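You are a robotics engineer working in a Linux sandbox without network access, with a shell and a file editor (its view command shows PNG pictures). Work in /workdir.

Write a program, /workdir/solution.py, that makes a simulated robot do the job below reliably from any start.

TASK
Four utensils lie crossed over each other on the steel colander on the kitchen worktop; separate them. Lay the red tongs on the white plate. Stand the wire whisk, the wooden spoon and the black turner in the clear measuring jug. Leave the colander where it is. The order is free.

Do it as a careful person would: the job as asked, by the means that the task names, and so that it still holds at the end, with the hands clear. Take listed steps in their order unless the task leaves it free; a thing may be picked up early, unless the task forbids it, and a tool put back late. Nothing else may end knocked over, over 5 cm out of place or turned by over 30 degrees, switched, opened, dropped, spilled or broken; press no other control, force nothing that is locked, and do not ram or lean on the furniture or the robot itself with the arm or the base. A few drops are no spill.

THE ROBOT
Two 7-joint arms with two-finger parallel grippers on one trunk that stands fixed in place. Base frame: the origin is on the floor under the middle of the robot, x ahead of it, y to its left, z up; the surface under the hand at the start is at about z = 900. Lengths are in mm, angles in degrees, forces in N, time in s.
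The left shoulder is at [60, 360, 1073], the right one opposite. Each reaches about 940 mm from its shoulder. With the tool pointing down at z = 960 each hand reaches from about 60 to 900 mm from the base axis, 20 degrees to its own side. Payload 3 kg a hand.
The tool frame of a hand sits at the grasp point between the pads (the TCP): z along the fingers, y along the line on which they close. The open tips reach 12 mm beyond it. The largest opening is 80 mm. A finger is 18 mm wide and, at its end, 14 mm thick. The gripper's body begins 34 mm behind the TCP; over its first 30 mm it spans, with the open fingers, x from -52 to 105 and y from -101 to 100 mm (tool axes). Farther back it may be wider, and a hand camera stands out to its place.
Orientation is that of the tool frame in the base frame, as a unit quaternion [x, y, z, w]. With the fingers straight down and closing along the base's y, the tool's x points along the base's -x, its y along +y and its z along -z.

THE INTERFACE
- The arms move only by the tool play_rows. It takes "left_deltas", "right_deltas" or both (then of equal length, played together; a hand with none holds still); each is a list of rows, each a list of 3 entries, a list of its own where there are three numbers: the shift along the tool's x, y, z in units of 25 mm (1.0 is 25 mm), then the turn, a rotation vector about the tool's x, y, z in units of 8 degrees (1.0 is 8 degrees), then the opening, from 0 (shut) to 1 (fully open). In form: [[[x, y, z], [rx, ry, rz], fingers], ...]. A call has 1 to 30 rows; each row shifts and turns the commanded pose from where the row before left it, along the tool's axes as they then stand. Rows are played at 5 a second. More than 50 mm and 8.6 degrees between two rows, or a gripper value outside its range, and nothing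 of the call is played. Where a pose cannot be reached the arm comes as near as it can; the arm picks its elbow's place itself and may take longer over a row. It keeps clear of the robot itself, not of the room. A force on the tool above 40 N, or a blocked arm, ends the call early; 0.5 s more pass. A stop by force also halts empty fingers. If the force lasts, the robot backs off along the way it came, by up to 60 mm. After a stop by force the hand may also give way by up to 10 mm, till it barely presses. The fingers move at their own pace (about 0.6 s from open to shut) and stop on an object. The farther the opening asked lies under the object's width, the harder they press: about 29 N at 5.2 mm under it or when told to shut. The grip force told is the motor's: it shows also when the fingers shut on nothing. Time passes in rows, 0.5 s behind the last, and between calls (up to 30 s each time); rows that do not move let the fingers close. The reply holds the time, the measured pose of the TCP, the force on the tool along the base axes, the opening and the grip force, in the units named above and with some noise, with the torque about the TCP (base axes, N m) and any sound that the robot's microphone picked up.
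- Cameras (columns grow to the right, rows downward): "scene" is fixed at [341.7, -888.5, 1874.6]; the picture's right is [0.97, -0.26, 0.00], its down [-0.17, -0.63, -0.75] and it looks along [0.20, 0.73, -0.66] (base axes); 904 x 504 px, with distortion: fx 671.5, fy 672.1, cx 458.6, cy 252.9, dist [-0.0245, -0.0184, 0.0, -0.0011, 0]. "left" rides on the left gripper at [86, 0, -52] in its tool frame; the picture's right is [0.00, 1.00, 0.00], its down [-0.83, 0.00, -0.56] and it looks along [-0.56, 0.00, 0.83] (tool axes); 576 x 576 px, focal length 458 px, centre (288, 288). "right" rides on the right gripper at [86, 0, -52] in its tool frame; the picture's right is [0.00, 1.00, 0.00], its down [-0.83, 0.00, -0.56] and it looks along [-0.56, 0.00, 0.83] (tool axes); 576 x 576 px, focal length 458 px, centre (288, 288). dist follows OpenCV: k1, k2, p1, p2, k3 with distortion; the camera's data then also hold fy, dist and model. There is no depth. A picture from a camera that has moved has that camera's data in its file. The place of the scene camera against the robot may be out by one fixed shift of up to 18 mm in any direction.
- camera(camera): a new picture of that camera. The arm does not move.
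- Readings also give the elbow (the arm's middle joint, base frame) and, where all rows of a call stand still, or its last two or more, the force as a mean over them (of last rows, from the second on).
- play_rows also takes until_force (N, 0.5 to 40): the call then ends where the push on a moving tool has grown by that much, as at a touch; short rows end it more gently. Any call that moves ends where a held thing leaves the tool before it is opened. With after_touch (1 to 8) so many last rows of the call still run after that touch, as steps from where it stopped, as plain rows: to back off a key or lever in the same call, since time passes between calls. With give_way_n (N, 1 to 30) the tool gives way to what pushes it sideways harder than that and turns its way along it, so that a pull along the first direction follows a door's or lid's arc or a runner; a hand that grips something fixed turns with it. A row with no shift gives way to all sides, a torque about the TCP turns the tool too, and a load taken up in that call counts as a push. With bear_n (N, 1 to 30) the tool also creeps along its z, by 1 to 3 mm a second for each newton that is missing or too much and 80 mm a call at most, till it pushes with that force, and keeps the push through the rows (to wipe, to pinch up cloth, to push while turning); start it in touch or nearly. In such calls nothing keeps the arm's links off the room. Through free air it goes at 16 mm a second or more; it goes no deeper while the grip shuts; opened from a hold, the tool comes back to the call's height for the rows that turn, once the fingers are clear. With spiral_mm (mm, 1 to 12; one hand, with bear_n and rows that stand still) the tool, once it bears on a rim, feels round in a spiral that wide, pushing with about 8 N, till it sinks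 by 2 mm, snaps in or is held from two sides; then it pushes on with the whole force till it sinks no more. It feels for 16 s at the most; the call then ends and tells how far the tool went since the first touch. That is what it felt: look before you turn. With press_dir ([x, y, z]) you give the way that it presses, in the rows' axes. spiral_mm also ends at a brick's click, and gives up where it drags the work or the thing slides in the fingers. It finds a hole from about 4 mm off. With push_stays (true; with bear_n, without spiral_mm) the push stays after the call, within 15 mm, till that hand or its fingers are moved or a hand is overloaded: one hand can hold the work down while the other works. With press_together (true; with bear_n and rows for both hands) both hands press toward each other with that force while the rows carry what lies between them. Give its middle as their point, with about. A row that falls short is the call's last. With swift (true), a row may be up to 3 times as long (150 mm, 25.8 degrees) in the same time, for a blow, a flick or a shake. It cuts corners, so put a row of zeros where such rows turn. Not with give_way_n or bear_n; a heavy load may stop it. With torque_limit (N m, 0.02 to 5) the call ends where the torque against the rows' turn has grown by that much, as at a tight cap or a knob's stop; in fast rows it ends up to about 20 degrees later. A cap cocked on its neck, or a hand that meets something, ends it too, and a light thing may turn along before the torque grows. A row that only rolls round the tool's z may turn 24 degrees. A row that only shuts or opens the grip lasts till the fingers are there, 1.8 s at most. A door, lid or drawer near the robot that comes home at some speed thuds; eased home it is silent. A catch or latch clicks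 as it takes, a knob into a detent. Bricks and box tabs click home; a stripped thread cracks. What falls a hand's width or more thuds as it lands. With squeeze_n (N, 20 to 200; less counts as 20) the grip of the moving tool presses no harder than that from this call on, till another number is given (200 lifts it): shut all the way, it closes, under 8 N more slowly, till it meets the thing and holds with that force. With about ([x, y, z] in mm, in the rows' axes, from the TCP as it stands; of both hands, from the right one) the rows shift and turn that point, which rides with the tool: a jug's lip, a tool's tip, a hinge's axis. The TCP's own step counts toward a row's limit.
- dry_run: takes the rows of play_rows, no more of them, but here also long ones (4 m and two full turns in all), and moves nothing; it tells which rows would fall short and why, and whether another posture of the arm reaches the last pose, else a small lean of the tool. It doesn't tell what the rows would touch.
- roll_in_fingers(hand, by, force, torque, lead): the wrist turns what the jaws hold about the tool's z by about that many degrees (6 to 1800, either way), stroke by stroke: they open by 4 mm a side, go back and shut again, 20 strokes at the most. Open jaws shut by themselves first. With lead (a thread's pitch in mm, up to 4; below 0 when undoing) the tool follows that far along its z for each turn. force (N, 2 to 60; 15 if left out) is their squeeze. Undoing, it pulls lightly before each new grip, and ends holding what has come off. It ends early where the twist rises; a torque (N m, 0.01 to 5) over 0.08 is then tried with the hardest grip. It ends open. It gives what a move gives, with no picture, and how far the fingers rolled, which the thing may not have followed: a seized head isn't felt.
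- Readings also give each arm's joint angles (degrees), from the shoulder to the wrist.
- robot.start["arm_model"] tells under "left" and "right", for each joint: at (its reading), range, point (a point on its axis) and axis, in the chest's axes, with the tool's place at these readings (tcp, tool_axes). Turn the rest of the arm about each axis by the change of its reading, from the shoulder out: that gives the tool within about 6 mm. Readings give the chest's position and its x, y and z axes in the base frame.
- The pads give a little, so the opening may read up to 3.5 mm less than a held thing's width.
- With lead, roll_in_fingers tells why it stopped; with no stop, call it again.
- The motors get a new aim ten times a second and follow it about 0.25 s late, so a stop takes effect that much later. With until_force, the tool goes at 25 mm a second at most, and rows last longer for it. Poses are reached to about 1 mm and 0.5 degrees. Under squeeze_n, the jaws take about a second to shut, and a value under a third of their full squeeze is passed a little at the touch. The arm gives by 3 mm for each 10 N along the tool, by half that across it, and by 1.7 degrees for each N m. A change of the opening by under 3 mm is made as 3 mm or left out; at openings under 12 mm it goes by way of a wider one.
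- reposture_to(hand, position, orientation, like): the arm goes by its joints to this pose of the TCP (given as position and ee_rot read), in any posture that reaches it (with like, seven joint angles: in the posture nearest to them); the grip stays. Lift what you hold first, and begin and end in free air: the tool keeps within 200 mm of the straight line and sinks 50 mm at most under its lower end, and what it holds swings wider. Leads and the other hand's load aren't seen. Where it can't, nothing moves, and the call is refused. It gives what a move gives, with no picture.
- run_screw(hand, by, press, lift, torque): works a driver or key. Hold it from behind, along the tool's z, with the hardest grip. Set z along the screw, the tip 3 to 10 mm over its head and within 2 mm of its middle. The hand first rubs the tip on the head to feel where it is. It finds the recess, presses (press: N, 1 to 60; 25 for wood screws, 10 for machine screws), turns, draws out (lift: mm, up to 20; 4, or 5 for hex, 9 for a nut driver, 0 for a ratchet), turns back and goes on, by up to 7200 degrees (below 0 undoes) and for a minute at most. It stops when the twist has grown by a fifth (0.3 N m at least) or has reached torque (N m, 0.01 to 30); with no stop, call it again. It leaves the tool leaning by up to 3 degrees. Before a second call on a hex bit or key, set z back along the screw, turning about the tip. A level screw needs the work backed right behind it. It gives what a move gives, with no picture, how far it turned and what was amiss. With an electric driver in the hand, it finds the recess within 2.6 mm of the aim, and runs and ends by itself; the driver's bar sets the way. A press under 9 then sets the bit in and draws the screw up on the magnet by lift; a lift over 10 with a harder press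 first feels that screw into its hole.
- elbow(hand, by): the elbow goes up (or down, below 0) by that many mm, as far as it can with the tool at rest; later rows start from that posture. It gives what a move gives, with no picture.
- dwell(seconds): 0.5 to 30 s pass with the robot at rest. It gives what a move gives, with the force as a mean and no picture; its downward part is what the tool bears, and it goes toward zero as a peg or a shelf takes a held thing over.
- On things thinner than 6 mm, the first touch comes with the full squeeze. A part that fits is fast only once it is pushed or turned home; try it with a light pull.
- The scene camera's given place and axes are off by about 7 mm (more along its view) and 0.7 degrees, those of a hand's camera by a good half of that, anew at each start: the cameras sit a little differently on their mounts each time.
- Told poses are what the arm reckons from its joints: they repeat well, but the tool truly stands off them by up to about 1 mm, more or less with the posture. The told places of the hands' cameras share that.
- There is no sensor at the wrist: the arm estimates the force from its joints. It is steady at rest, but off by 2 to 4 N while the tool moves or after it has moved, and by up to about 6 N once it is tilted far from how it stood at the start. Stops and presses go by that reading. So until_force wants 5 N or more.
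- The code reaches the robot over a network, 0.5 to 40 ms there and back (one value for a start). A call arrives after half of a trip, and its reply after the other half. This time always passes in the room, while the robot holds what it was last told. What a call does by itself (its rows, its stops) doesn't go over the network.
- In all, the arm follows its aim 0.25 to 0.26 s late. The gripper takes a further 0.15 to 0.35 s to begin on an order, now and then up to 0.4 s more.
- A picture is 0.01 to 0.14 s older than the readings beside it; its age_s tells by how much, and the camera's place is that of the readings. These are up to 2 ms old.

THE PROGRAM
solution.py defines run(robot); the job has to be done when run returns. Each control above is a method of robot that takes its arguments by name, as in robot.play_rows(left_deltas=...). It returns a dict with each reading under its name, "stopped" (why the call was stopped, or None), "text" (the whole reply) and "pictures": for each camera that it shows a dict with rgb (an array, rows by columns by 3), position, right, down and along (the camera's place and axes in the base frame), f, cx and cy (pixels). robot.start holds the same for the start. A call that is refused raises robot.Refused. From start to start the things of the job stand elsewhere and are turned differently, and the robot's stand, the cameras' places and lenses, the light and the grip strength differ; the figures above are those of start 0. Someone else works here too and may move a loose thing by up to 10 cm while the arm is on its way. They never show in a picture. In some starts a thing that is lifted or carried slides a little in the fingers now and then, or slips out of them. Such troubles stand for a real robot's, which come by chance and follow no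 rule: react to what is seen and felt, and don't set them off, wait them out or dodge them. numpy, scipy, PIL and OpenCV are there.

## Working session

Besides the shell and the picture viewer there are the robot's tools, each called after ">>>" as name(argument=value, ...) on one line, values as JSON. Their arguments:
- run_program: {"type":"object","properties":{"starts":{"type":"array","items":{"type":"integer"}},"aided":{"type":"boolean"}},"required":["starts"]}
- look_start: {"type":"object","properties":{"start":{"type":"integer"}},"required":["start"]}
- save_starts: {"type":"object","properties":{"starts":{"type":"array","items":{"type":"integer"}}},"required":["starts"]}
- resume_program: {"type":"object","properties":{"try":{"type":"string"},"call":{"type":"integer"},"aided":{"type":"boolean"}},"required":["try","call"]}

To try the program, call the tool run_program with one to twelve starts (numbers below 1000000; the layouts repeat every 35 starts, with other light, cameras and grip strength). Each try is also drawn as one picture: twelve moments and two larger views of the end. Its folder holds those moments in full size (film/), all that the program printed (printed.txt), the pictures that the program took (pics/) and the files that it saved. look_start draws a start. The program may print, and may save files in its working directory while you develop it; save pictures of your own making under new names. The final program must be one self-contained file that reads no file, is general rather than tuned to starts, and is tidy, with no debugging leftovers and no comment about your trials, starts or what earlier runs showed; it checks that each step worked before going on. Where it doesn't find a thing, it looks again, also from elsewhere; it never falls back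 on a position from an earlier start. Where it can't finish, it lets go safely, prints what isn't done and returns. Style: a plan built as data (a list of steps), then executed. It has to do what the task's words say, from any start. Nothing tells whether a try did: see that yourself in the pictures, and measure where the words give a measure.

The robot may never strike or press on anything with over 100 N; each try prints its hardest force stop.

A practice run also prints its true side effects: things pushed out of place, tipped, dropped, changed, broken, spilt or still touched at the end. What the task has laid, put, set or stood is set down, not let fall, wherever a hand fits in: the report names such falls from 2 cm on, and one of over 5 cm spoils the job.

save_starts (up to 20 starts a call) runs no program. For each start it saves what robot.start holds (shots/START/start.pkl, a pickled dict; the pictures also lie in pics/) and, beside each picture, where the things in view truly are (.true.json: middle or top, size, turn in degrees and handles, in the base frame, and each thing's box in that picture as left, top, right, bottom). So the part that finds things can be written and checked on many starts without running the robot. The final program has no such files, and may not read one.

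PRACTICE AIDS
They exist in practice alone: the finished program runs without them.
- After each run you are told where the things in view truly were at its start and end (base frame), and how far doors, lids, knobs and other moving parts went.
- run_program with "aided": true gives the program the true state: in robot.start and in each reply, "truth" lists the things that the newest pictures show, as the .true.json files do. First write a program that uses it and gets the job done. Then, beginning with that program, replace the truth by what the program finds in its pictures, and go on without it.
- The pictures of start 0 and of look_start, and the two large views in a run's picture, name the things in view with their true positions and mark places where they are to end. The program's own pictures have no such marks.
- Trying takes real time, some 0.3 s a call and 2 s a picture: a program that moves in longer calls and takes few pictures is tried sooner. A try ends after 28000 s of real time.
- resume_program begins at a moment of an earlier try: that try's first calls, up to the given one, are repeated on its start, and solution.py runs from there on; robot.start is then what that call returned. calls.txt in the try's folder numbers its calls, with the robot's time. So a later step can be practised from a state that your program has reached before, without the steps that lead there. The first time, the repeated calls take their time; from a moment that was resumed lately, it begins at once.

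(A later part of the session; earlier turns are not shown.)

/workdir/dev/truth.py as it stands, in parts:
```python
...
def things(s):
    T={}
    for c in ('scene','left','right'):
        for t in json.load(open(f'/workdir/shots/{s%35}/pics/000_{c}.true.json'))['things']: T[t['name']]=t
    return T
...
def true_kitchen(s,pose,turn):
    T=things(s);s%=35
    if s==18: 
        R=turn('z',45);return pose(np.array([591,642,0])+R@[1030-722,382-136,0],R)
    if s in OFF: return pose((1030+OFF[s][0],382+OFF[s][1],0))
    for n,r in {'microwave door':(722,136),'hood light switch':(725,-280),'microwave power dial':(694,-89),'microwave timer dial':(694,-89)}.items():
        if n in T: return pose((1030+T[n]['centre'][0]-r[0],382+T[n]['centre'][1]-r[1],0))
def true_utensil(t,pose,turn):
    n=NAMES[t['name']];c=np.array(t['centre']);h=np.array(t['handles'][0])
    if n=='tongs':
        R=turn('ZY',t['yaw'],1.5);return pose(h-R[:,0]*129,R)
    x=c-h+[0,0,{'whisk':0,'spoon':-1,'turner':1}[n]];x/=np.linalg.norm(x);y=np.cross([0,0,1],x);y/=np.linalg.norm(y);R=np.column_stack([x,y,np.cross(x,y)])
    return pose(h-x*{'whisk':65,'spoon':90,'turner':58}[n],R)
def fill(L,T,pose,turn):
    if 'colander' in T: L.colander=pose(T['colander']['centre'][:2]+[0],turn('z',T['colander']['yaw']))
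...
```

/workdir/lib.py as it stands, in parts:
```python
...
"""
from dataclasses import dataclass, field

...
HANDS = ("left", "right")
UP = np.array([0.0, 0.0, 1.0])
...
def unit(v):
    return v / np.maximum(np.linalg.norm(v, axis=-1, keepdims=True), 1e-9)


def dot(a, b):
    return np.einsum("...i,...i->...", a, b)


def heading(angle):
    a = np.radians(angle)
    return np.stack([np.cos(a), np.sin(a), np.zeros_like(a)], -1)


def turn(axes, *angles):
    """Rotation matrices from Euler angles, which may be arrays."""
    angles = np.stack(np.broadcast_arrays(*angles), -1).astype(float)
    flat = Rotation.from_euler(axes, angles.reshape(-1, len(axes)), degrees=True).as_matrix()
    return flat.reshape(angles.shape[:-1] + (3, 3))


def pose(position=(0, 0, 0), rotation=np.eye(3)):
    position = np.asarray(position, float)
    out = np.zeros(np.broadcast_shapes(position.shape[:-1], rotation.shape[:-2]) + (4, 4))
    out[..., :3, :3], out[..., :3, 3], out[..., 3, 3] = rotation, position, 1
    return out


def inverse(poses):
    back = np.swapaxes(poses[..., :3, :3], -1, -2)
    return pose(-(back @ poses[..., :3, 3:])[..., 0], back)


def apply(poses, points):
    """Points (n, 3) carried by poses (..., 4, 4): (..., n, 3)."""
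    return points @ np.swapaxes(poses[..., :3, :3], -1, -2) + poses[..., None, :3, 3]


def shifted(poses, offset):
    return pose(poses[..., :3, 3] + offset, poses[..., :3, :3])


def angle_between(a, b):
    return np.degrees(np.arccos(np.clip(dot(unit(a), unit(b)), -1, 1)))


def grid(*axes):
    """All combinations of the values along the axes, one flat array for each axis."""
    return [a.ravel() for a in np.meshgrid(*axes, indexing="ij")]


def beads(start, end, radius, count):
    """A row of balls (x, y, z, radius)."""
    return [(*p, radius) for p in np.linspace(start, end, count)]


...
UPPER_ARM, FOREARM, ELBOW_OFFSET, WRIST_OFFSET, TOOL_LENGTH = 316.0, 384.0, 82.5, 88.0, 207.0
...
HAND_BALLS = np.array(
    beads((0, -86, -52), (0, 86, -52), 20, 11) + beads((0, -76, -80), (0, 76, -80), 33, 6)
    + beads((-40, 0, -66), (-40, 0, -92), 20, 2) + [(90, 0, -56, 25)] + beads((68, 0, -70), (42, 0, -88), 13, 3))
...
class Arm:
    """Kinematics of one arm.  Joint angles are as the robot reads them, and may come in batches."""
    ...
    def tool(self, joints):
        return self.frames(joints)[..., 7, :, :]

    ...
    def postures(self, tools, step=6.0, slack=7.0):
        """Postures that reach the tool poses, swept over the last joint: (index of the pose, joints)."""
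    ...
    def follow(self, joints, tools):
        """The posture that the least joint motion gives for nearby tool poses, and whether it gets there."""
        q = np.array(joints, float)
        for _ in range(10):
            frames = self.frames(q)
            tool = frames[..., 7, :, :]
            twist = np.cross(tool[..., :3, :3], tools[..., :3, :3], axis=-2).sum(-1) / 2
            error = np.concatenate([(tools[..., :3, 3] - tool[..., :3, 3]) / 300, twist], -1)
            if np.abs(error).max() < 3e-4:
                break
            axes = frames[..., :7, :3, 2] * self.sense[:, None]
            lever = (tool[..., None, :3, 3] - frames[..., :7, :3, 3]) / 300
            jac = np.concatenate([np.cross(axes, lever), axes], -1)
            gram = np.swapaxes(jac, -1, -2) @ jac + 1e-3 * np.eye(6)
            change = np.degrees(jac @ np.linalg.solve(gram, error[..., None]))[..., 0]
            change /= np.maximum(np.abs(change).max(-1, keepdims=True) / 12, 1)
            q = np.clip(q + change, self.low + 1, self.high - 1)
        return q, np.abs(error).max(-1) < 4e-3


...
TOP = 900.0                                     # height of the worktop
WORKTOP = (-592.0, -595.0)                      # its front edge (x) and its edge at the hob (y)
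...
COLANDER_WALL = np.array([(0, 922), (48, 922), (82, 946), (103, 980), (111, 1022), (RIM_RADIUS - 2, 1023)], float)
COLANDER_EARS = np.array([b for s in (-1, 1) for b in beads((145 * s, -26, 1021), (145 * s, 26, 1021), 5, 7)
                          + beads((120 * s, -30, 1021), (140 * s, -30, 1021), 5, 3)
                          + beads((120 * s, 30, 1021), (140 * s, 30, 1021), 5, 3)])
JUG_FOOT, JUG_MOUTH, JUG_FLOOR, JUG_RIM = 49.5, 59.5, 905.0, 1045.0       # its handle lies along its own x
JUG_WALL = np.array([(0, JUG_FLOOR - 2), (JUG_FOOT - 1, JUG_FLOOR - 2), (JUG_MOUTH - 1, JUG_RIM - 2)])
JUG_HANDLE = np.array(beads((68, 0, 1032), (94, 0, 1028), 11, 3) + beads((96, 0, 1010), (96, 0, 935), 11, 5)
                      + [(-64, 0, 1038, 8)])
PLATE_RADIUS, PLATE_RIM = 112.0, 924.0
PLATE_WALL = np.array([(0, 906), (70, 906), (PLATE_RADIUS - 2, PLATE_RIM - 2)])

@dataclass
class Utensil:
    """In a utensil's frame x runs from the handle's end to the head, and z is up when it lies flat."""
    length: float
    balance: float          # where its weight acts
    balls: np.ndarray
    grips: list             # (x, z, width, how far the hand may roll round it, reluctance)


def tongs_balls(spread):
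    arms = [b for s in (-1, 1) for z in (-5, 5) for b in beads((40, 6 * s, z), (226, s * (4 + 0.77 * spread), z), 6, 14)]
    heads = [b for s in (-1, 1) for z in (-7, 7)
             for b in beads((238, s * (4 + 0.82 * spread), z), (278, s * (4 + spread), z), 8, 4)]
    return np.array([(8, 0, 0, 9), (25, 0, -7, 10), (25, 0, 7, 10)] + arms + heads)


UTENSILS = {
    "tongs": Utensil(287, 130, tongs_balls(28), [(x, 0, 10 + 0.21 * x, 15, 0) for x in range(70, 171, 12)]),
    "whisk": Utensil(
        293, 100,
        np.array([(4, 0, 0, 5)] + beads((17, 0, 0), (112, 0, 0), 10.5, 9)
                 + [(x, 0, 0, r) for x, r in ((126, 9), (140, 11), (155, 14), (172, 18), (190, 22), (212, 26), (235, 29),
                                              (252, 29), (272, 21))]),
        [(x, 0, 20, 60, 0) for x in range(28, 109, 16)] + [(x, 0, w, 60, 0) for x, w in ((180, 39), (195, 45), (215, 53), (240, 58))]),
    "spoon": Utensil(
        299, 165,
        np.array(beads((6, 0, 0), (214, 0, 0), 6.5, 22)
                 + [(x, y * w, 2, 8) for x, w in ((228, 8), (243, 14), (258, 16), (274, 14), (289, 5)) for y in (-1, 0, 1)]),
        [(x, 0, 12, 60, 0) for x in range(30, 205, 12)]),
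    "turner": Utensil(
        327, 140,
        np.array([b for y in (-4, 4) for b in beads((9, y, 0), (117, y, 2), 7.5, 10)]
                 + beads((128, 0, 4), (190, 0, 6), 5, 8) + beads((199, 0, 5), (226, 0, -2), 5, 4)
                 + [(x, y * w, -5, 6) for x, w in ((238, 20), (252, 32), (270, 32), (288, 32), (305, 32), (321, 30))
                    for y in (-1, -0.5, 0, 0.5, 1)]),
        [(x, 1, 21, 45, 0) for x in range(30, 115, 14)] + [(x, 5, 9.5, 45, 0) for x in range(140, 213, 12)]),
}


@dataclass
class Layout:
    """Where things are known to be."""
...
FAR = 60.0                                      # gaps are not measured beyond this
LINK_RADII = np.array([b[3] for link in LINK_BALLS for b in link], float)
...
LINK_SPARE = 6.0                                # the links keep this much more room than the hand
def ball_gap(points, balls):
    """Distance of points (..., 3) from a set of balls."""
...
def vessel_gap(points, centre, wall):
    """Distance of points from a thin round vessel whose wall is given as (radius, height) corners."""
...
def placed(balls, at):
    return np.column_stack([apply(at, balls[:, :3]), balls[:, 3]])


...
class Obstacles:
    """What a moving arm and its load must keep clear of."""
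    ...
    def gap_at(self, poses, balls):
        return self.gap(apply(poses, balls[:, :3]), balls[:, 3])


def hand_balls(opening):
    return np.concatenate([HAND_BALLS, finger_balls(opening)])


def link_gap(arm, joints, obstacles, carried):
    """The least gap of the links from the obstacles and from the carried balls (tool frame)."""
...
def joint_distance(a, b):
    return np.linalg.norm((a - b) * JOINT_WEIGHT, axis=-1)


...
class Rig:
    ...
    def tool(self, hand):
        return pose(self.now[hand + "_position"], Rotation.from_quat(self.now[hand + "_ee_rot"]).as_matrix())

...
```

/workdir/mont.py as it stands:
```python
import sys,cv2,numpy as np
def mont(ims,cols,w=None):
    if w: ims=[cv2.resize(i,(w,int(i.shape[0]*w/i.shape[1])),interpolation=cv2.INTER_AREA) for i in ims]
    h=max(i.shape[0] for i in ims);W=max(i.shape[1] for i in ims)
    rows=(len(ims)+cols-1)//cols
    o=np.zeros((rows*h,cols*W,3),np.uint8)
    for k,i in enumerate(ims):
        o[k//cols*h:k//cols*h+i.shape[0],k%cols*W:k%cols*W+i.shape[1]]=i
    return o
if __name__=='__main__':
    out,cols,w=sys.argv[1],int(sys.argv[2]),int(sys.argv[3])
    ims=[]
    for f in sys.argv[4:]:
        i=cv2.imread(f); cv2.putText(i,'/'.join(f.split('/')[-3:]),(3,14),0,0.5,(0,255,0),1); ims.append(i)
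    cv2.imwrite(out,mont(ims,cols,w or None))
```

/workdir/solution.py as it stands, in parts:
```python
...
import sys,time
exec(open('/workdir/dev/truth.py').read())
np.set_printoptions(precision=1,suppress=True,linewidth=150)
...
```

>>> run_program(starts=[14,17], aided=true)

```text
start 14: the program ran to its end; ended at 124 s after 83 calls; force stops 0; side effects: none; picture: runs/005_start14/film.png
truly, at the start (base frame, mm): tongs middle [685.0, -85.0, 1048.0], turned -90.0 degrees; dinner plate middle [630.0, 145.0, 912.0], turned -90.0 degrees; whisk middle [799.0, -87.0, 1044.0], turned -79.0 degrees; measuring jug middle [569.0, -271.0, 972.0], turned -168.0 degrees; wooden spoon middle [710.0, -140.0, 1032.0], turned 0.0 degrees; turner middle [711.0, -51.0, 1032.0], turned 0.0 degrees; colander middle [710.0, -90.0, 962.0], turned 0.0 degrees; microwave timer dial middle [744.0, -189.0, 1500.0], turned to 0.0 degrees (shut 0.0, open 300.0); microwave power dial middle [744.0, -189.0, 1590.0], turned to 180.0 degrees (shut 0.0, open 180.0); microwave door middle [772.0, 36.0, 1542.0], turned to 0.0 degrees (shut 0.0, open 100.0)
truly, at the end (base frame, mm): tongs middle [648.0, 161.0, 939.0], turned 0.0 degrees; dinner plate middle [630.0, 145.0, 912.0], turned -90.0 degrees; whisk middle [601.0, -291.0, 1031.0], turned -52.0 degrees; measuring jug middle [570.0, -272.0, 972.0], turned -168.0 degrees; wooden spoon middle [712.0, -139.0, 1032.0], turned 1.0 degrees; turner middle [584.0, -212.0, 1041.0], turned 71.0 degrees; colander middle [710.0, -90.0, 962.0], turned 0.0 degrees; fridge door middle [463.0, 635.0, 1317.0], turned to 0.0 degrees (shut 0.0, open 82.0)
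truly, parts that move: microwave timer dial turns from 0 (shut) to 300 (open) degrees: 0 at the start, 0 to 0 on the way, 0 at the end; microwave power dial turns from 0 (shut) to 180 (open) degrees: 180 at the start, 180 to 180 on the way, 180 at the end; microwave door turns from 0 (shut) to 100 (open) degrees: 0 at the start, 0 to 0 on the way, 0 at the end; fridge door turns from 0 (shut) to 82 (open) degrees: 0 at the start, 0 to 0 on the way, 0 at the end; top kitchen drawer slides from 0 (shut) to 410 (open) mm: 0 at the start, 0 to 0 on the way, 0 at the end; front left hob knob turns from 0 (shut) to 240 (open) degrees: 0 at the start, 0 to 0 on the way, 0 at the end; middle kitchen drawer slides from 0 (shut) to 410 (open) mm: 0 at the start, 0 to 0 on the way, 0 at the end
  travel left 8 4
  travel right 18 2
tongs r s154 p15 r0 c0.3 0.5026659322935806
  travel right 18 3
  in None
  width 11.8 34.6 [0.0, -0.2, -0.6]
  lift None 11.8
  travel right 18 2
  inhand err [-0.7  2.9  2.6] 7.2 11.8
  down None [0.2, 2.3, -3.7]
    held tongs [647.0, 144.0, 940.0] [923.0, 956.0] lean 90 tilt 1
    held measuring jug [569.0, -271.0, 972.0] [900.0, 1045.0] lean 96 tilt 0
  out None
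    left tongs [648.0, 161.0, 939.0] [924.0, 954.0] lean 90 tilt 0
    left measuring jug [569.0, -271.0, 972.0] [900.0, 1045.0] lean 96 tilt 0
whisk r s215 p0 r30 c2.9 1.5212568359506784
  travel right 18 5
  in None
  width 49.8 35.0 [1.7, 1.7, -3.5]
  lift None 49.8
  travel right 18 5
  inhand err [ 7.7  1.2 -3.3] 5.5 49.8
  down None [2.6, -0.8, -1.1]
    held whisk [594.0, -291.0, 1040.0] [896.0, 1184.0] lean 24 tilt 85
    held measuring jug [569.0, -271.0, 972.0] [900.0, 1045.0] lean 96 tilt 0
  out None
    left tongs [648.0, 161.0, 939.0] [924.0, 954.0] lean 90 tilt 0
    left whisk [592.0, -297.0, 1029.0] [888.0, 1170.0] lean 32 tilt 95
    left measuring jug [569.0, -271.0, 972.0] [900.0, 1045.0] lean 96 tilt 0
turner l s176 p15 r15 c0.6 6.1719585630351395
  travel right 18 3
  travel left 18 5
  in None
  width 8.6 35.0 [-1.1, -1.9, -0.2]
  lift None 8.6
  travel left 18 4
  inhand err [-0.9 -0.2  0.1] 0.5 8.6
  down None [1.4, -2.0, 0.2]
    held turner [569.0, -220.0, 1057.0] [892.0, 1222.0] lean 24 tilt 89
    held measuring jug [570.0, -272.0, 972.0] [900.0, 1045.0] lean 96 tilt 0
  out None
    left tongs [648.0, 161.0, 939.0] [924.0, 954.0] lean 90 tilt 0
    left whisk [601.0, -291.0, 1031.0] [891.0, 1172.0] lean 30 tilt 85
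    left turner [584.0, -212.0, 1041.0] [900.0, 1182.0] lean 35 tilt 55
    left measuring jug [570.0, -272.0, 972.0] [900.0, 1045.0] lean 96 tilt 0
spoon NONE 85 23 10
  travel left 18 6
  travel right 18 2
    end tongs [648.0, 161.0, 939.0] [924.0, 954.0] lean 90 tilt 0
    end whisk [601.0, -291.0, 1031.0] [891.0, 1172.0] lean 30 tilt 85
    end turner [584.0, -212.0, 1041.0] [900.0, 1182.0] lean 35 tilt 55
    end measuring jug [570.0, -272.0, 972.0] [900.0, 1045.0] lean 96 tilt 0

start 17: the program ran to its end; ended at 90 s after 61 calls; force stops 0; side effects: none; picture: runs/005_start17/film.png
truly, at the start (base frame, mm): tongs middle [735.0, -85.0, 1048.0], turned -90.0 degrees; dinner plate middle [686.0, 171.0, 912.0], turned -90.0 degrees; whisk middle [849.0, -87.0, 1044.0], turned -79.0 degrees; measuring jug middle [624.0, -265.0, 972.0], turned -90.0 degrees; wooden spoon middle [760.0, -140.0, 1032.0], turned 0.0 degrees; turner middle [761.0, -51.0, 1032.0], turned 0.0 degrees; colander middle [760.0, -90.0, 962.0], turned 0.0 degrees; microwave timer dial middle [794.0, -189.0, 1500.0], turned to 0.0 degrees (shut 0.0, open 300.0)
truly, at the end (base frame, mm): tongs middle [677.0, 149.0, 939.0], turned -150.0 degrees; dinner plate middle [686.0, 171.0, 912.0], turned -90.0 degrees; whisk middle [658.0, -230.0, 1023.0], turned -152.0 degrees; measuring jug middle [623.0, -265.0, 972.0], turned -90.0 degrees; wooden spoon middle [747.0, -140.0, 1032.0], turned -1.0 degrees; turner middle [774.0, -50.0, 1033.0], turned -1.0 degrees; colander middle [760.0, -90.0, 962.0], turned 0.0 degrees; fridge door middle [513.0, 635.0, 1317.0], turned to 0.0 degrees (shut 0.0, open 82.0)
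truly, parts that move: microwave timer dial turns from 0 (shut) to 300 (open) degrees: 0 at the start, 0 to 0 on the way, 0 at the end; fridge door turns from 0 (shut) to 82 (open) degrees: 0 at the start, 0 to 0 on the way, 0 at the end; microwave door turns from 0 (shut) to 100 (open) degrees: 0 at the start, 0 to 0 on the way, 0 at the end; top kitchen drawer slides from 0 (shut) to 410 (open) mm: 0 at the start, 0 to 0 on the way, 0 at the end; middle kitchen drawer slides from 0 (shut) to 410 (open) mm: 0 at the start, 0 to 0 on the way, 0 at the end
  travel left 15 4
  travel right 18 2
tongs r s154 p-15 r0 c0.5 0.6770955214953768
  travel right 18 3
  in None
  width 11.7 36.1 [-0.2, -0.4, 0.9]
  lift None 11.7
  travel right 18 2
  inhand err [ 2.7 -1.9  2.8] 7.3 11.7
  down None [0.2, 0.7, 2.6]
    held tongs [670.0, 165.0, 939.0] [923.0, 955.0] lean 90 tilt 1
    held measuring jug [624.0, -265.0, 972.0] [900.0, 1045.0] lean 96 tilt 0
  out None
    left tongs [677.0, 149.0, 939.0] [924.0, 954.0] lean 90 tilt 0
    left measuring jug [624.0, -265.0, 972.0] [900.0, 1045.0] lean 96 tilt 0
whisk l s75 p15 r30 c0.5 1.402396636842672
  travel right 18 3
  travel left 18 4
  in None
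  width 19.9 36.5 [-2.3, -0.1, 0.5]
  lift None 19.9
  travel left 18 3
  inhand err [-0.8 -6.   2.1] 5.2 19.9
  down None [-3.1, -0.7, 0.3]
    held whisk [652.0, -225.0, 1041.0] [900.0, 1182.0] lean 153 tilt 118
    held measuring jug [623.0, -265.0, 972.0] [900.0, 1045.0] lean 96 tilt 0
  out None
    left tongs [677.0, 149.0, 939.0] [924.0, 954.0] lean 90 tilt 0
    left whisk [658.0, -230.0, 1023.0] [888.0, 1158.0] lean 152 tilt 126
    left measuring jug [623.0, -265.0, 972.0] [900.0, 1045.0] lean 96 tilt 0
turner NONE 653 492 0
spoon NONE 3 3 0
  travel left 18 5
  travel right 18 2
    end tongs [677.0, 149.0, 939.0] [924.0, 954.0] lean 90 tilt 0
    end whisk [658.0, -230.0, 1023.0] [888.0, 1158.0] lean 152 tilt 126
    end measuring jug [623.0, -265.0, 972.0] [900.0, 1045.0] lean 96 tilt 0
```

```bash
cd /workdir; ls runs/005_start14/pics/*scene.png | xargs -n1 basename | tr '\n' ' '; python3 - <<'E'
import cv2,glob
from mont import mont
ims=[]
for r in ('005_start14','005_start17'):
    fs=sorted(glob.glob(f'runs/{r}/pics/*scene.png'))
    for f in (fs[-6],fs[-3],fs[-1]) if r.endswith('14') else (fs[-3],fs[-1]):
        ims.append(cv2.resize(cv2.imread(f)[60:460,250:700],None,fx=1.3,fy=1.3))
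cv2.imwrite('v/a.png',mont(ims,3))
E
```

```text
000_scene.png 022_scene.png 024_scene.png 027_scene.png 046_scene.png 048_scene.png 051_scene.png 081_scene.png 083_scene.png 086_scene.png 098_scene.png 
```

View /workdir/v/a.png

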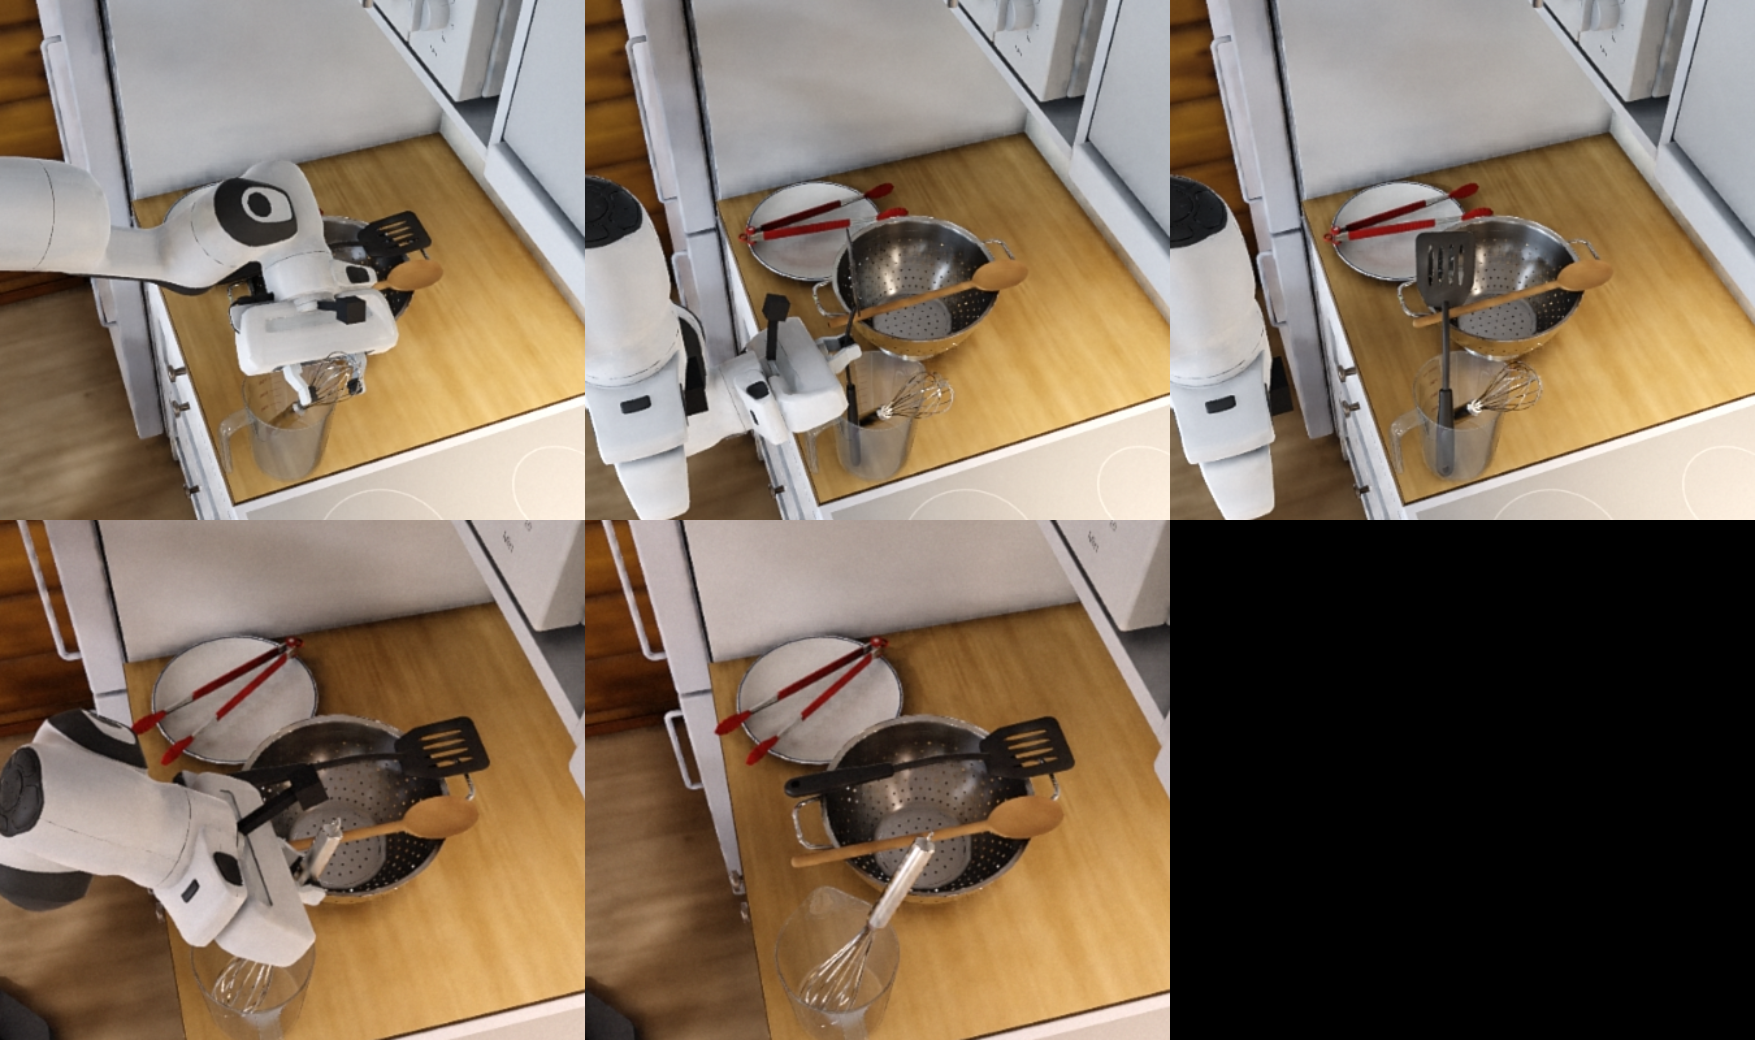

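```bash
cd /workdir
python3 - <<'E'
s=open('src/p2_things.py').read()
a=s.index('@dataclass\nclass Utensil');b=s.index('@dataclass\nclass Layout')
s=s[:a]+'''@dataclass
class Utensil:
    """In a utensil's frame x runs from the handle's end to the head, and z is up when it lies flat."""
    length: float
    balance: float          # where its weight acts
    slope: float            # by how much the head stands up on a flat top
    is_round: bool          # whether the fingers may come from any side
    balls: np.ndarray
    grips: list             # places for the fingers: (x, z, width)


def tongs_balls(spread):
    arms = [b for s in (-1, 1) for z in (-5, 5) for b in beads((40, 6 * s, z), (226, s * (4 + 0.77 * spread), z), 6, 14)]
    heads = [b for s in (-1, 1) for z in (-7, 7)
             for b in beads((238, s * (4 + 0.82 * spread), z), (278, s * (4 + spread), z), 8, 4)]
    return np.array([(8, 0, 0, 9), (25, 0, -7, 10), (25, 0, 7, 10)] + arms + heads)


UTENSILS = {
    "tongs": Utensil(287, 130, 0, False, tongs_balls(28), [(x, 0, 10 + 0.21 * x) for x in range(55, 216, 10)]),
    "whisk": Utensil(
        293, 130, 4.7, True,
        np.array([(4, 0, 0, 5)] + beads((17, 0, 0), (112, 0, 0), 10.5, 9)
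                 + [(x, 0, 0, r) for x, r in ((126, 9), (140, 11), (155, 14), (172, 18), (190, 22), (212, 26), (235, 29),
                                              (252, 29), (272, 21))]),
        [(x, 0, 20) for x in range(28, 109, 10)]
        + [(x, 0, w) for x, w in ((175, 37), (190, 44), (202, 48), (215, 52), (230, 56), (245, 58))]),
    "spoon": Utensil(
        299, 165, 0.5, True,
        np.array(beads((6, 0, 0), (214, 0, 0), 6.5, 22)
                 + [(x, y * w, 2, 8) for x, w in ((228, 8), (243, 14), (258, 16), (274, 14), (289, 5)) for y in (-1, 0, 1)]),
        [(x, 0, 12) for x in range(21, 205, 10)] + [(258, 1, 48)]),
    "turner": Utensil(
        327, 150, 1.0, False,
        np.array([b for y in (-4, 4) for b in beads((9, y, 0), (117, y, 2), 7.5, 10)]
                 + beads((128, 0, 4), (190, 0, 6), 5, 8) + beads((199, 0, 5), (226, 0, -2), 5, 4)
                 + [(x, y * w, -5, 6) for x, w in ((238, 20), (252, 32), (270, 32), (288, 32), (305, 32), (321, 30))
                    for y in (-1, -0.5, 0, 0.5, 1)]),
        [(x, 1, 21) for x in range(22, 115, 10)] + [(x, 5, 9.5) for x in range(141, 215, 10)]),
}


'''+s[b:]
open('src/p2_things.py','w').write(s)
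E
cat > src/p4_plan.py <<'E'

# ---------------------------------------------------------------------------------- choosing grasps and places

APPROACH = 50.0             # straight run of the hand along its fingers, to and from a utensil
FINGER_PLAY = 24.0          # how much wider than the utensil the fingers open
LINK_MARGIN = 4.0
STANDING_GRIP = 185.0       # held at least this far from its handle's end, a utensil reaches the jug's floor
REGRASP_COST = 5.0
DOWNWARD = np.diag([-1.0, 1.0, -1.0])


@dataclass
class Grasp:
    in_hand: np.ndarray     # the utensil's pose in the tool frame
    width: float
    cost: float = 0.0
    kind: tuple = ()        # grasps of one kind allow much the same places

    @property
    def opening(self):
        return min(4 * np.ceil((self.width + FINGER_PLAY) / 4), 80.0)

    @property
    def along(self):
        return inverse(self.in_hand)[0, 3]


@dataclass
class Visit:
    """A straight way in, a grasp or release at tool, and a straight way out."""
    hand: str
    grasp: Grasp
    entry: np.ndarray       # joints at which the way in begins
    tool: np.ndarray
    leave: np.ndarray       # tool pose at which the way out ends
    exit: np.ndarray        # joints there
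    cost: float


@dataclass
class Places:
    """Poses at which a utensil may be let go, with their costs; it is lowered onto them by rise."""
    where: str
    poses: np.ndarray
    cost: np.ndarray
    rise: float


def surroundings(layout, without=(), extra=()):
    """The obstacles of a layout, leaving out the things named."""
    vessels = {"colander": COLANDER_WALL, "jug": JUG_WALL, "plate": PLATE_WALL}
    vessels = [(getattr(layout, name)[:2, 3], wall) for name, wall in vessels.items() if name not in without]
    clusters = [placed(COLANDER_EARS, layout.colander), placed(JUG_HANDLE, layout.jug), *extra]
    clusters += [placed(UTENSILS[name].balls, at) for name, at in layout.utensils.items() if name not in without]
    return Obstacles(layout.kitchen, vessels, clusters)


def held_balls(name, grasp):
    return placed(tongs_balls(8) if name == "tongs" else UTENSILS[name].balls, grasp.in_hand)


def backed(tools, distance):
    return shifted(tools, -distance * tools[..., :3, 2])


def shortfall(gap, enough):
    """0 for a gap that is enough, rising to 1 for none."""
    return np.clip(1 - gap / enough, 0, None) ** 2


def cheapest(group, cost):
    """The index of the cheapest entry in each group."""
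    order = np.lexsort((cost, group))
    return order[np.unique(group[order], return_index=True)[1]]


@cache
def grasps_of(name):
    """Every way to close the fingers across the utensil without the hand's body meeting it."""
    utensil, found = UTENSILS[name], []
    for x, z, width in utensil.grips:
        flat = not utensil.is_round or (name == "spoon" and width > 20)
        rolls = np.arange(-50, 51, 10) if flat else np.arange(-80, 81, 10)
        pitch, roll, flip, shallow = grid(np.arange(-60, 61, 10), rolls, (0, 180), (0, 3, 6))
        rotation = turn("XY", roll, pitch) @ DOWNWARD @ turn("z", flip)
        in_hand = inverse(pose([x, 0, z] - shallow[:, None] * rotation[:, :, 2], rotation))
        body = (ball_gap(apply(in_hand, utensil.balls[:, :3]), HAND_BALLS) - utensil.balls[:, 3]).min(1)
        cost = (((x - utensil.balance) / 100) ** 2 + (pitch / 65) ** 2 + (shallow / 7) ** 2
                + (roll / (25 if flat else 60)) ** 2 + shortfall(body, 10) + 2 * (flat and utensil.is_round))
        found += [Grasp(in_hand[i], width, cost[i], (x // 25, pitch[i], flip[i], roll[i] // 20 * flat))
                  for i in np.flatnonzero(body > 1)]
    return found


def work_postures(arm, tools, entries, leaves, obstacles, carried):
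    """Postures in which the arm can run entry - tool - leave: (index, entry joints, exit joints, cost)."""
    index, joints = arm.postures(tools, step=4.0, slack=6.0)
    gap = link_gap(arm, joints, obstacles, carried)
    slack, ends = arm.slack(joints), np.stack([joints, joints])
    for side, targets in enumerate((entries, leaves)):
        for share in (0.5, 1.0):
            good = gap > LINK_MARGIN
            index, joints, gap, slack, ends = index[good], joints[good], gap[good], slack[good], ends[:, good]
            target = shifted(tools[index], share * (targets[index, :3, 3] - tools[index, :3, 3]))
            q, there = arm.follow(ends[side], target)
            smooth = there & (np.abs(q - ends[side]).max(1) < 25) & (q[:, 3] > 32) & (arm.slack(q) > 4)
            gap = np.where(smooth, np.minimum(gap, link_gap(arm, q, obstacles, carried)), 0)
            slack, ends[side] = np.minimum(slack, arm.slack(q)), q
    cost = 2 * shortfall(gap, 36) + 1.5 * shortfall(slack, 30) + 1.5 * shortfall(joints[:, 3] - 27, 30)
    cost += 0.7 * shortfall(np.abs(joints[:, 5]), 20) + shortfall(100 - np.abs(joints[:, 0]), 40)
    good = gap > LINK_MARGIN
    return index[good], ends[0, good], ends[1, good], cost[good]


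def pick_options(arm, name, at, obstacles, enough=40, least=0.0):
    """Visits that take the utensil, at least so far from its end; the best of each kind, cheapest first."""
    grasps = [g for g in grasps_of(name) if g.kind[0] * 25 + 25 > least and g.along >= least - 6]
    tools = at @ inverse(np.array([g.in_hand for g in grasps]))
    wrist = backed(tools, TOOL_LENGTH)[:, :3, 3]
    chosen = np.flatnonzero((tools[:, 2, 2] < -0.1) & (np.linalg.norm(wrist - arm.shoulder, axis=1) < 810)
                            & (obstacles.gap(backed(tools, TOOL_LENGTH + 38)[:, None, :3, 3], 52) > LINK_MARGIN))
    openings, gap = np.array([grasps[i].opening for i in chosen]), np.full(len(chosen), FAR)
    for distance in (0, 15, APPROACH):
        for opening in np.unique(openings[gap > 0.5]):
            some = np.flatnonzero((openings == opening) & (gap > 0.5))
            gap[some] = np.minimum(gap[some], obstacles.gap_at(backed(tools[chosen[some]], distance),
                                                               hand_balls(opening)) - distance / 6)
    chosen, gap = chosen[gap > 0.5], gap[gap > 0.5]
    cost = np.array([grasps[i].cost for i in chosen]) + 1.5 * shortfall(gap, 8)
    inward = unit((arm.shoulder - at[:3, 3]) * [1, 1, 0])
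    best, waiting = {}, list(np.argsort(cost))
    while waiting and len(best) < enough:
        batch, waiting = np.array(waiting[:120]), waiting[120:]
        some = tools[chosen[batch]]
        leaves = shifted(some, 42 * UP + 10 * inward)
        index, entry, out, strain = work_postures(arm, some, backed(some, APPROACH), leaves, obstacles, HAND_BALLS)
        for i in cheapest(index, strain):
            grasp, total = grasps[chosen[batch[index[i]]]], cost[batch[index[i]]] + strain[i]
            if grasp.kind not in best or total < best[grasp.kind].cost:
                best[grasp.kind] = Visit(arm.hand, grasp, entry[i], some[index[i]], leaves[index[i]], out[i], total)
        waiting = [i for i in waiting if grasps[chosen[i]].kind not in best or cost[i] + 0.3 < best[grasps[chosen[i]].kind].cost]
    return sorted(best.values(), key=lambda v: v.cost)


def resting(name, poses, height):
    """The poses, raised or lowered till the utensil's lowest point is at that height."""
    balls = UTENSILS[name].balls
    lowest = (apply(poses, balls[:, :3])[..., 2] - balls[:, 3]).min(-1)
    return shifted(poses, (height - lowest)[..., None] * UP)


@cache
def leaning_poses(name):
    """Poses in a jug at the origin: the handle's end on the floor, the shaft just short of the rim."""
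    balls = UTENSILS[name].balls
    spin, lane, lean, foot = grid(np.arange(0, 360, 30), np.arange(-33, 34, 11), np.arange(12, 37), np.arange(-42, 13, 2))
    keep = (np.hypot(foot + np.tan(np.radians(lean)) * (JUG_RIM - JUG_FLOOR), lane) - JUG_MOUTH + 18) ** 2 < 18 ** 2
    spin, lane, lean, foot = (a[keep & (np.hypot(foot, lane) < JUG_FOOT - 5)] for a in (spin, lane, lean, foot))
    poses = resting(name, pose(np.stack([foot, lane, 0 * foot], -1), turn("YX", lean - 90, spin)), JUG_FLOOR + 2)
    gaps = vessel_gap(apply(poses, balls[:, :3]), (0, 0), JUG_WALL[1:]) - balls[:, 3]
    good = np.flatnonzero(gaps.min(1) > 2.5)
    rim_gap = gaps[:, balls[:, 0] > 100].min(1)
    cost = ((35 - lean) / 14) ** 2 + (rim_gap / 12) ** 2 + 0.5 * shortfall(gaps.min(1), 7)
    best = good[cheapest((spin * 1000 + lane * 10 + (foot > -15))[good], cost[good])]
    return poses[best], cost[best]


def settled(name, jug, ways):
    """How a utensil comes to rest in the jug when it leans these ways."""
    return resting(name, pose(jug[:3, 3] - 40 * heading(ways), turn("ZY", ways, 34 - 90)), JUG_FLOOR)


def lean_way(jug, poses):
    """The bearing at which leaning utensils cross the jug's rim."""
    at_rim = poses[..., :3, 3] + poses[..., :3, 0] * ((JUG_RIM - poses[..., 2, 3]) / poses[..., 2, 0])[..., None]
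    return np.degrees(np.arctan2(at_rim[..., 1] - jug[1, 3], at_rim[..., 0] - jug[0, 3]))


def clear_places(where, name, poses, cost, rise, obstacles, room):
    """Keep the places onto which the utensil can be lowered without meeting the obstacles."""
    gap = np.full(len(poses), FAR)
    for height in np.linspace(0, rise, 9):
        some = gap > room / 16
        gap[some] = np.minimum(gap[some], obstacles.gap_at(shifted(poses[some], height * UP), UTENSILS[name].balls))
    good = gap > room / 16
    return Places(where, poses[good], (cost + 3 * shortfall(gap, room))[good], rise)


def jug_places(name, layout, hindrance):
    """hindrance(ways): what leaning those ways costs the work still to come."""
    poses, cost = leaning_poses(name)
    ways = pose(layout.jug[:3, 3], turn("z", np.arange(0, 360, 15)))
    poses, cost = (ways[:, None] @ poses).reshape(-1, 4, 4), np.tile(cost, len(ways))
    cost = cost + hindrance(lean_way(layout.jug, poses))
    return clear_places("jug", name, poses, cost, JUG_RIM - JUG_FLOOR + 20, surroundings(layout, (name, "jug")), 14)


def plate_places(layout):
    """The tongs lying across the plate, their middle over its middle."""
    way, along, across, roll = grid(np.arange(0, 360, 10), (-18, 0, 18), (-18, 0, 18), (-30, -15, 0, 15, 30))
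    poses = (pose(layout.plate[:3, 3] + (PLATE_RIM + 16) * UP, turn("z", way))
             @ pose(np.stack([along - UTENSILS["tongs"].length / 2, across, 0 * way], -1), turn("x", roll)))
    cost = (along ** 2 + across ** 2) / 600 + (roll / 20) ** 2
    return clear_places("plate", "tongs", poses, cost, 70, surroundings(layout, ("tongs", "plate")), 20)


def spare_places(name, layout, arms):
    """Free spots to lay a utensil down for a new grasp, best with its head toward a shoulder at a handy distance."""
    utensil = UTENSILS[name]
    spins = np.arange(-90, 91, 30) if name == "whisk" else np.arange(-40, 41, 20)
    x, y, way, spin = grid(np.arange(-500, -99, 50), np.arange(-1000, -99, 50), np.arange(0, 360, 20), spins)
    local = pose(np.stack([x, y, 0 * x], -1), turn("ZYX", way, -utensil.slope, spin)) @ pose((-utensil.length / 2, 0, 0))
    ends = apply(local, np.array([(0, 0, 0), (utensil.length, 0, 0)]))
    on_hob = (ends[..., 1] < WORKTOP[1] - 30).all(1) & (ends[..., 1] > -1070).all(1)
    good = (ends[..., 0] > WORKTOP[0] + 50).all(1) & (on_hob | (ends[..., 1] > WORKTOP[1] + 30).all(1))
    poses = resting(name, layout.kitchen @ local[good], TOP + 2 + 5 * on_hob[good])
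    neck = apply(poses, np.array([(200.0, 0, 0)]))[:, 0]
    reach = [(neck - arm.shoulder) * [1, 1, 0] for arm in arms]
    cost = np.min([((np.linalg.norm(r, axis=1) - 620) / 130) ** 2 + (angle_between(-r, poses[:, :3, 0]) / 50) ** 2
                   for r in reach], 0) + 0.5 * on_hob[good] + (spin[good] / 35) ** 2 * (name != "whisk")
    obstacles = surroundings(layout, (name,))
    for height, radius in ((110, 105), (240, 105)):
        cost += 6 * shortfall(obstacles.gap((neck + height * UP - height / 2 * poses[:, :3, 0] * -1)[:, None], radius - 60), 60)
    lifted = shifted(poses, 45 * UP)
    good = (obstacles.gap_at(lifted, utensil.balls) > 30) & (cost < 8)
    good &= np.linalg.norm((apply(poses, utensil.balls[:, :3]) - layout.plate[:3, 3])[..., :2], axis=-1).min(1) > PLATE_RADIUS + 25
    return Places("spare spot", poses[good], cost[good], 70)


def place_options(arm, name, grasp, places, obstacles, start, most=40):
    """Visits that set the held utensil down, cheapest first, counting the way from the joints start."""
    tools = places.poses @ inverse(grasp.in_hand)
    outward = unit((tools[:, :3, 3] - arm.shoulder) * [1, 1, 0])
    wrist = backed(tools, TOOL_LENGTH)[:, :3, 3]
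    swing = np.arccos(np.clip(((arm.tool(start)[:3, :3] * tools[:, :3, :3]).sum((1, 2)) - 1) / 2, -1, 1))
    chosen = np.flatnonzero((tools[:, 2, 2] < 0.2) & (dot(tools[:, :3, 2], outward) > -0.6)
                            & (np.linalg.norm(wrist - arm.shoulder, axis=1) < 810))
    chosen = chosen[obstacles.gap(wrist[chosen, None], 55) > LINK_MARGIN]
    chosen = chosen[np.argsort((places.cost + 0.4 * swing)[chosen])[:900]]
    balls, gap = hand_balls(grasp.opening), np.full(len(chosen), FAR)
    spare = 0 if places.where == "spare spot" else 3
    for back, up in ((0, 0), (0.5, 0), (1, 0), (0, 0.2), (0, 0.4), (0, 0.7), (0, 1)):
        moved = shifted(backed(tools[chosen], back * APPROACH), up * places.rise * UP)
        gap = np.minimum(gap, obstacles.gap_at(moved, balls) - 4 * (back + up > 0))
        chosen, gap = chosen[gap > spare], gap[gap > spare]
    cost = places.cost[chosen] + (2.5 * shortfall(gap, 22) if spare else shortfall(gap, 6))
    order = np.argsort(cost + 0.4 * swing[chosen])
    load, visits = np.concatenate([HAND_BALLS, held_balls(name, grasp)]), []
    for first in range(0, len(order), most):
        batch = order[first:first + most]
        if visits and cost[batch].min() + 1.5 > min(v.cost for v in visits):
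            break
        some = tools[chosen[batch]]
        leaves = backed(some, APPROACH)
        index, entry, out, strain = work_postures(arm, some, shifted(some, places.rise * UP), leaves, obstacles, load)
        total = cost[batch][index] + strain + joint_distance(entry, start) / 80
        visits += [Visit(arm.hand, grasp, entry[i], some[index[i]], leaves[index[i]], out[i], total[i])
                   for i in cheapest(index, total)]
    return sorted(visits, key=lambda v: v.cost)


def hindrance_for(name, layout, arms, later):
    """The cost of standing this utensil a given way, for taking the later ones afterwards."""
    ways = np.arange(0, 360, 15.0)
    standing = apply(settled(name, layout.jug, ways), UTENSILS[name].balls[:, :3])
    radii = UTENSILS[name].balls[:, 3]
    cost = np.zeros(len(ways))
    for other in later:
        obstacles, options = surroundings(layout, (name, other)), []
        for arm in arms.values():
            for least, extra in ((STANDING_GRIP, 0), (0, REGRASP_COST / 2)):
                for visit in pick_options(arm, other, layout.utensils[other], obstacles, 15, least):
                    links, tools = arm.balls(np.array([visit.entry, visit.exit]))
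                    body = [np.column_stack([part, LINK_RADII + LINK_SPARE]) for part in links]
                    body += [placed(hand_balls(50), tool) for tool in (*tools, visit.tool)]
                    gap = (ball_gap(standing, np.concatenate(body)) - radii).min(1)
                    options.append(visit.cost + extra + 8 * shortfall(np.maximum(gap, -10), 45))
        if options:
            best = np.min(options, 0)
            cost += best - best.min()
    outward = layout.jug[:3, 3] * [1, 1, 0] - (arms["left"].shoulder + arms["right"].shoulder) * [0.5, 0.5, 0]
    cost += len(later) * (angle_between(heading(ways), outward) / 150) ** 2
    return lambda way: np.interp(way, ways, cost, period=360)


def pairings(arms, name, picks, places, obstacles, budget=14):
    """(cost, pick, place) for the most promising picks, cheapest first."""
    found = []
    for count, pick in enumerate(sorted(picks, key=lambda v: v.cost)):
        if count >= (budget if found else 4 * budget) or (found and pick.cost + 1 > min(f[0] for f in found)):
            break
        found += [(pick.cost + place.cost, pick, place)
                  for place in place_options(arms[pick.hand], name, pick.grasp, places, obstacles, pick.exit)[:2]]
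    return sorted(found, key=lambda f: f[0])


def goal_places(name, layout, arms, later):
    if name == "tongs":
        return plate_places(layout)
    return jug_places(name, layout, hindrance_for(name, layout, arms, later))


def transfers(arms, name, layout, goal, may_regrasp):
    """Ways to take the utensil to its goal, or else to a spare spot: (cost, pick, place, places), cheapest first."""
    obstacles, at = surroundings(layout, (name,)), layout.utensils[name]
    least = STANDING_GRIP if goal.where == "jug" else 0.0
    picks = [v for arm in arms.values() for v in pick_options(arm, name, at, obstacles, least=least)]
    found = [(*pair, goal) for pair in pairings(arms, name, picks, goal, obstacles)]
    if not found or (may_regrasp and found[0][0] > goal.cost.min() + REGRASP_COST + 2):
        spots = spare_places(name, layout, arms.values())
        picks = [v for arm in arms.values() for v in pick_options(arm, name, at, obstacles, 15)]
        found += [(cost + REGRASP_COST + goal.cost.min(initial=0), pick, place, spots)
                  for cost, pick, place in pairings(arms, name, picks, spots, obstacles, 6)]
    return sorted(found, key=lambda f: f[0])

E
sed -i 's/^from dataclasses import dataclass, field/from dataclasses import dataclass, field\nfrom functools import cache/' src/p0_head.py
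python3 - <<'E'
s=open('/workdir/src/p1_arm.py').read()
s=s.replace("if np.abs(error).max() < 3e-4:","if np.abs(error).max(initial=0) < 3e-4:")
open('/workdir/src/p1_arm.py','w').write(s)
s=open('/workdir/dev/truth.py').read()
s=s.replace("x/=np.linalg.norm(x);y=","x/=np.linalg.norm(x)\n    if n=='whisk' and abs(x[2])<0.5: x=turn('ZY',t['yaw'],-np.degrees(np.arcsin(x[2])))[:,0]\n    y=")
open('/workdir/dev/truth.py','w').write(s)
E
python3 build.py
cat > t3.py <<'E'
import sys,time;sys.path.insert(0,'dev')
from lib import *
from truth import *
def desc(v):
    g=inverse(v.grasp.in_hand);z=g[:3,2]
    return f"{v.hand[0]}{g[0,3]:.0f}p{np.degrees(np.arcsin(z[0])):.0f}r{np.degrees(np.arctan2(z[1],-z[2])):.0f}:{v.cost:.1f}"
def setup(s):
    st=pickle.load(open(f'shots/{s}/start.pkl','rb'));return fill(Layout(true_kitchen(s,pose,turn)),things(s),pose,turn),{h:Arm(h,st) for h in HANDS}
if __name__=='__main__':
  for s in map(int,sys.argv[1:]):
    L,arms=setup(s);t0=time.time();out=[];order=['tongs','whisk','turner','spoon']
    for k,n in enumerate(order):
        for again in (0,1):
            goal=goal_places(n,L,arms,order[k+1:])
            F=transfers(arms,n,L,goal,not again)
            if not F: out.append(f'{n[:2]} NONE({len(goal.cost)})');del L.utensils[n];break
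            c,v,p,P=F[0];U=p.tool@p.grasp.in_hand;L.utensils[n]=U
            txt=f"{n[:2]} {desc(v)}+{p.cost:.1f}"
            if P.where=='jug':
                w=lean_way(L.jug,U);L.utensils[n]=settled(n,L.jug,w);txt+=f" w{w:.0f}l{angle_between(U[:3,0],UP):.0f}"
            if P.where=='spare spot':
                txt+=' SPARE';L.utensils[n]=resting(n,pose(U[:3,3],turn('ZY',np.degrees(np.arctan2(U[1,0],U[0,0])),-UTENSILS[n].slope)),905)
            out.append(txt)
            if P.where!='spare spot': break
    print(s,'|'.join(out),f'{time.time()-t0:.0f}s',flush=True)
E
export OMP_NUM_THREADS=1 OPENBLAS_NUM_THREADS=1; (python3 t3.py 2 3 4 19 22 1 > o1.txt 2>&1 & python3 t3.py 27 29 30 34 25 14 > o2.txt 2>&1; wait); sort -n o1.txt o2.txt
```

```text
1 to r155p-10r0:0.1+1.0|wh r245p0r30:3.2+2.2 w-30l28|tu r181p10r10:0.5+4.6 w-91l20|sp r256p30r10:3.9+5.2 w118l28 19s
2 to r195p-30r0:0.7+0.6|wh r216p-20r0:1.7+2.0 w-45l28|tu NONE(368)|sp r201p0r20:0.4+2.6 w122l28 15s
3 to r155p-30r0:0.4+1.4|wh r246p-30r60:3.3+2.1 w-33l28|tu r151p20r10:0.3+2.1 SPARE|tu r182p-10r0:0.7+3.5 w-91l20|sp r181p10r20:1.3+5.1 w149l21 19s
4 to NONE(790)|wh l230p0r-20:1.5+1.9 w-18l28|tu r201p-30r0:0.5+3.6 w-76l20|sp l191p-30r10:0.4+2.7 w91l21 20s
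14 to r155p-10r0:0.1+0.5|wh r247p-40r10:2.6+2.2 w-45l28|tu r181p10r0:0.1+4.7 w-106l19|sp l181p10r-20:0.2+3.9 w119l21 25s
19 to l75p20r10:0.6+4.1|wh r245p0r30:2.9+1.9 w-45l28|tu r181p10r0:0.3+4.8 w-164l19|sp r201p10r20:0.4+4.5 w151l21 18s
22 to l185p-30r0:0.6+0.8|wh r231p-10r-40:1.9+2.1 w-42l28|tu NONE(369)|sp r201p0r20:0.6+2.7 w137l28 15s
25 to r73p30r-20:1.6+1.6|wh l246p-10r-30:2.1+1.7 w-30l28|tu r201p-30r0:0.5+3.9 w-91l19|sp r202p-10r-30:0.7+3.2 w149l21 19s
27 to r74p30r0:0.7+0.7|wh l242p30r-40:5.1+3.9 w-72l28|tu l201p-30r-10:0.7+3.5 w-121l20|sp l182p-10r-40:2.8+3.5 w104l21 15s
29 to r165p-30r10:1.0+1.2|wh NONE(4032)|tu r151p30r0:0.2+2.2 SPARE|tu r201p0r0:0.7+2.3 w66l30|sp r80p20r-20:1.2+3.0 SPARE|sp r258p0r0:4.5+2.8 w-91l21 22s
30 to r165p-30r10:0.5+0.9|wh NONE(4032)|tu r141p20r0:0.2+2.4 SPARE|tu r202p-10r0:0.8+1.8 w-60l34|sp r180p20r30:2.6+3.2 SPARE|sp r258p0r0:4.5+2.8 w92l28 24s
34 to r95p10r0:0.2+0.5|wh NONE(4032)|tu r201p0r-20:0.9+2.1 w-48l32|sp r181p0r-40:1.1+3.5 w121l21 16s
```

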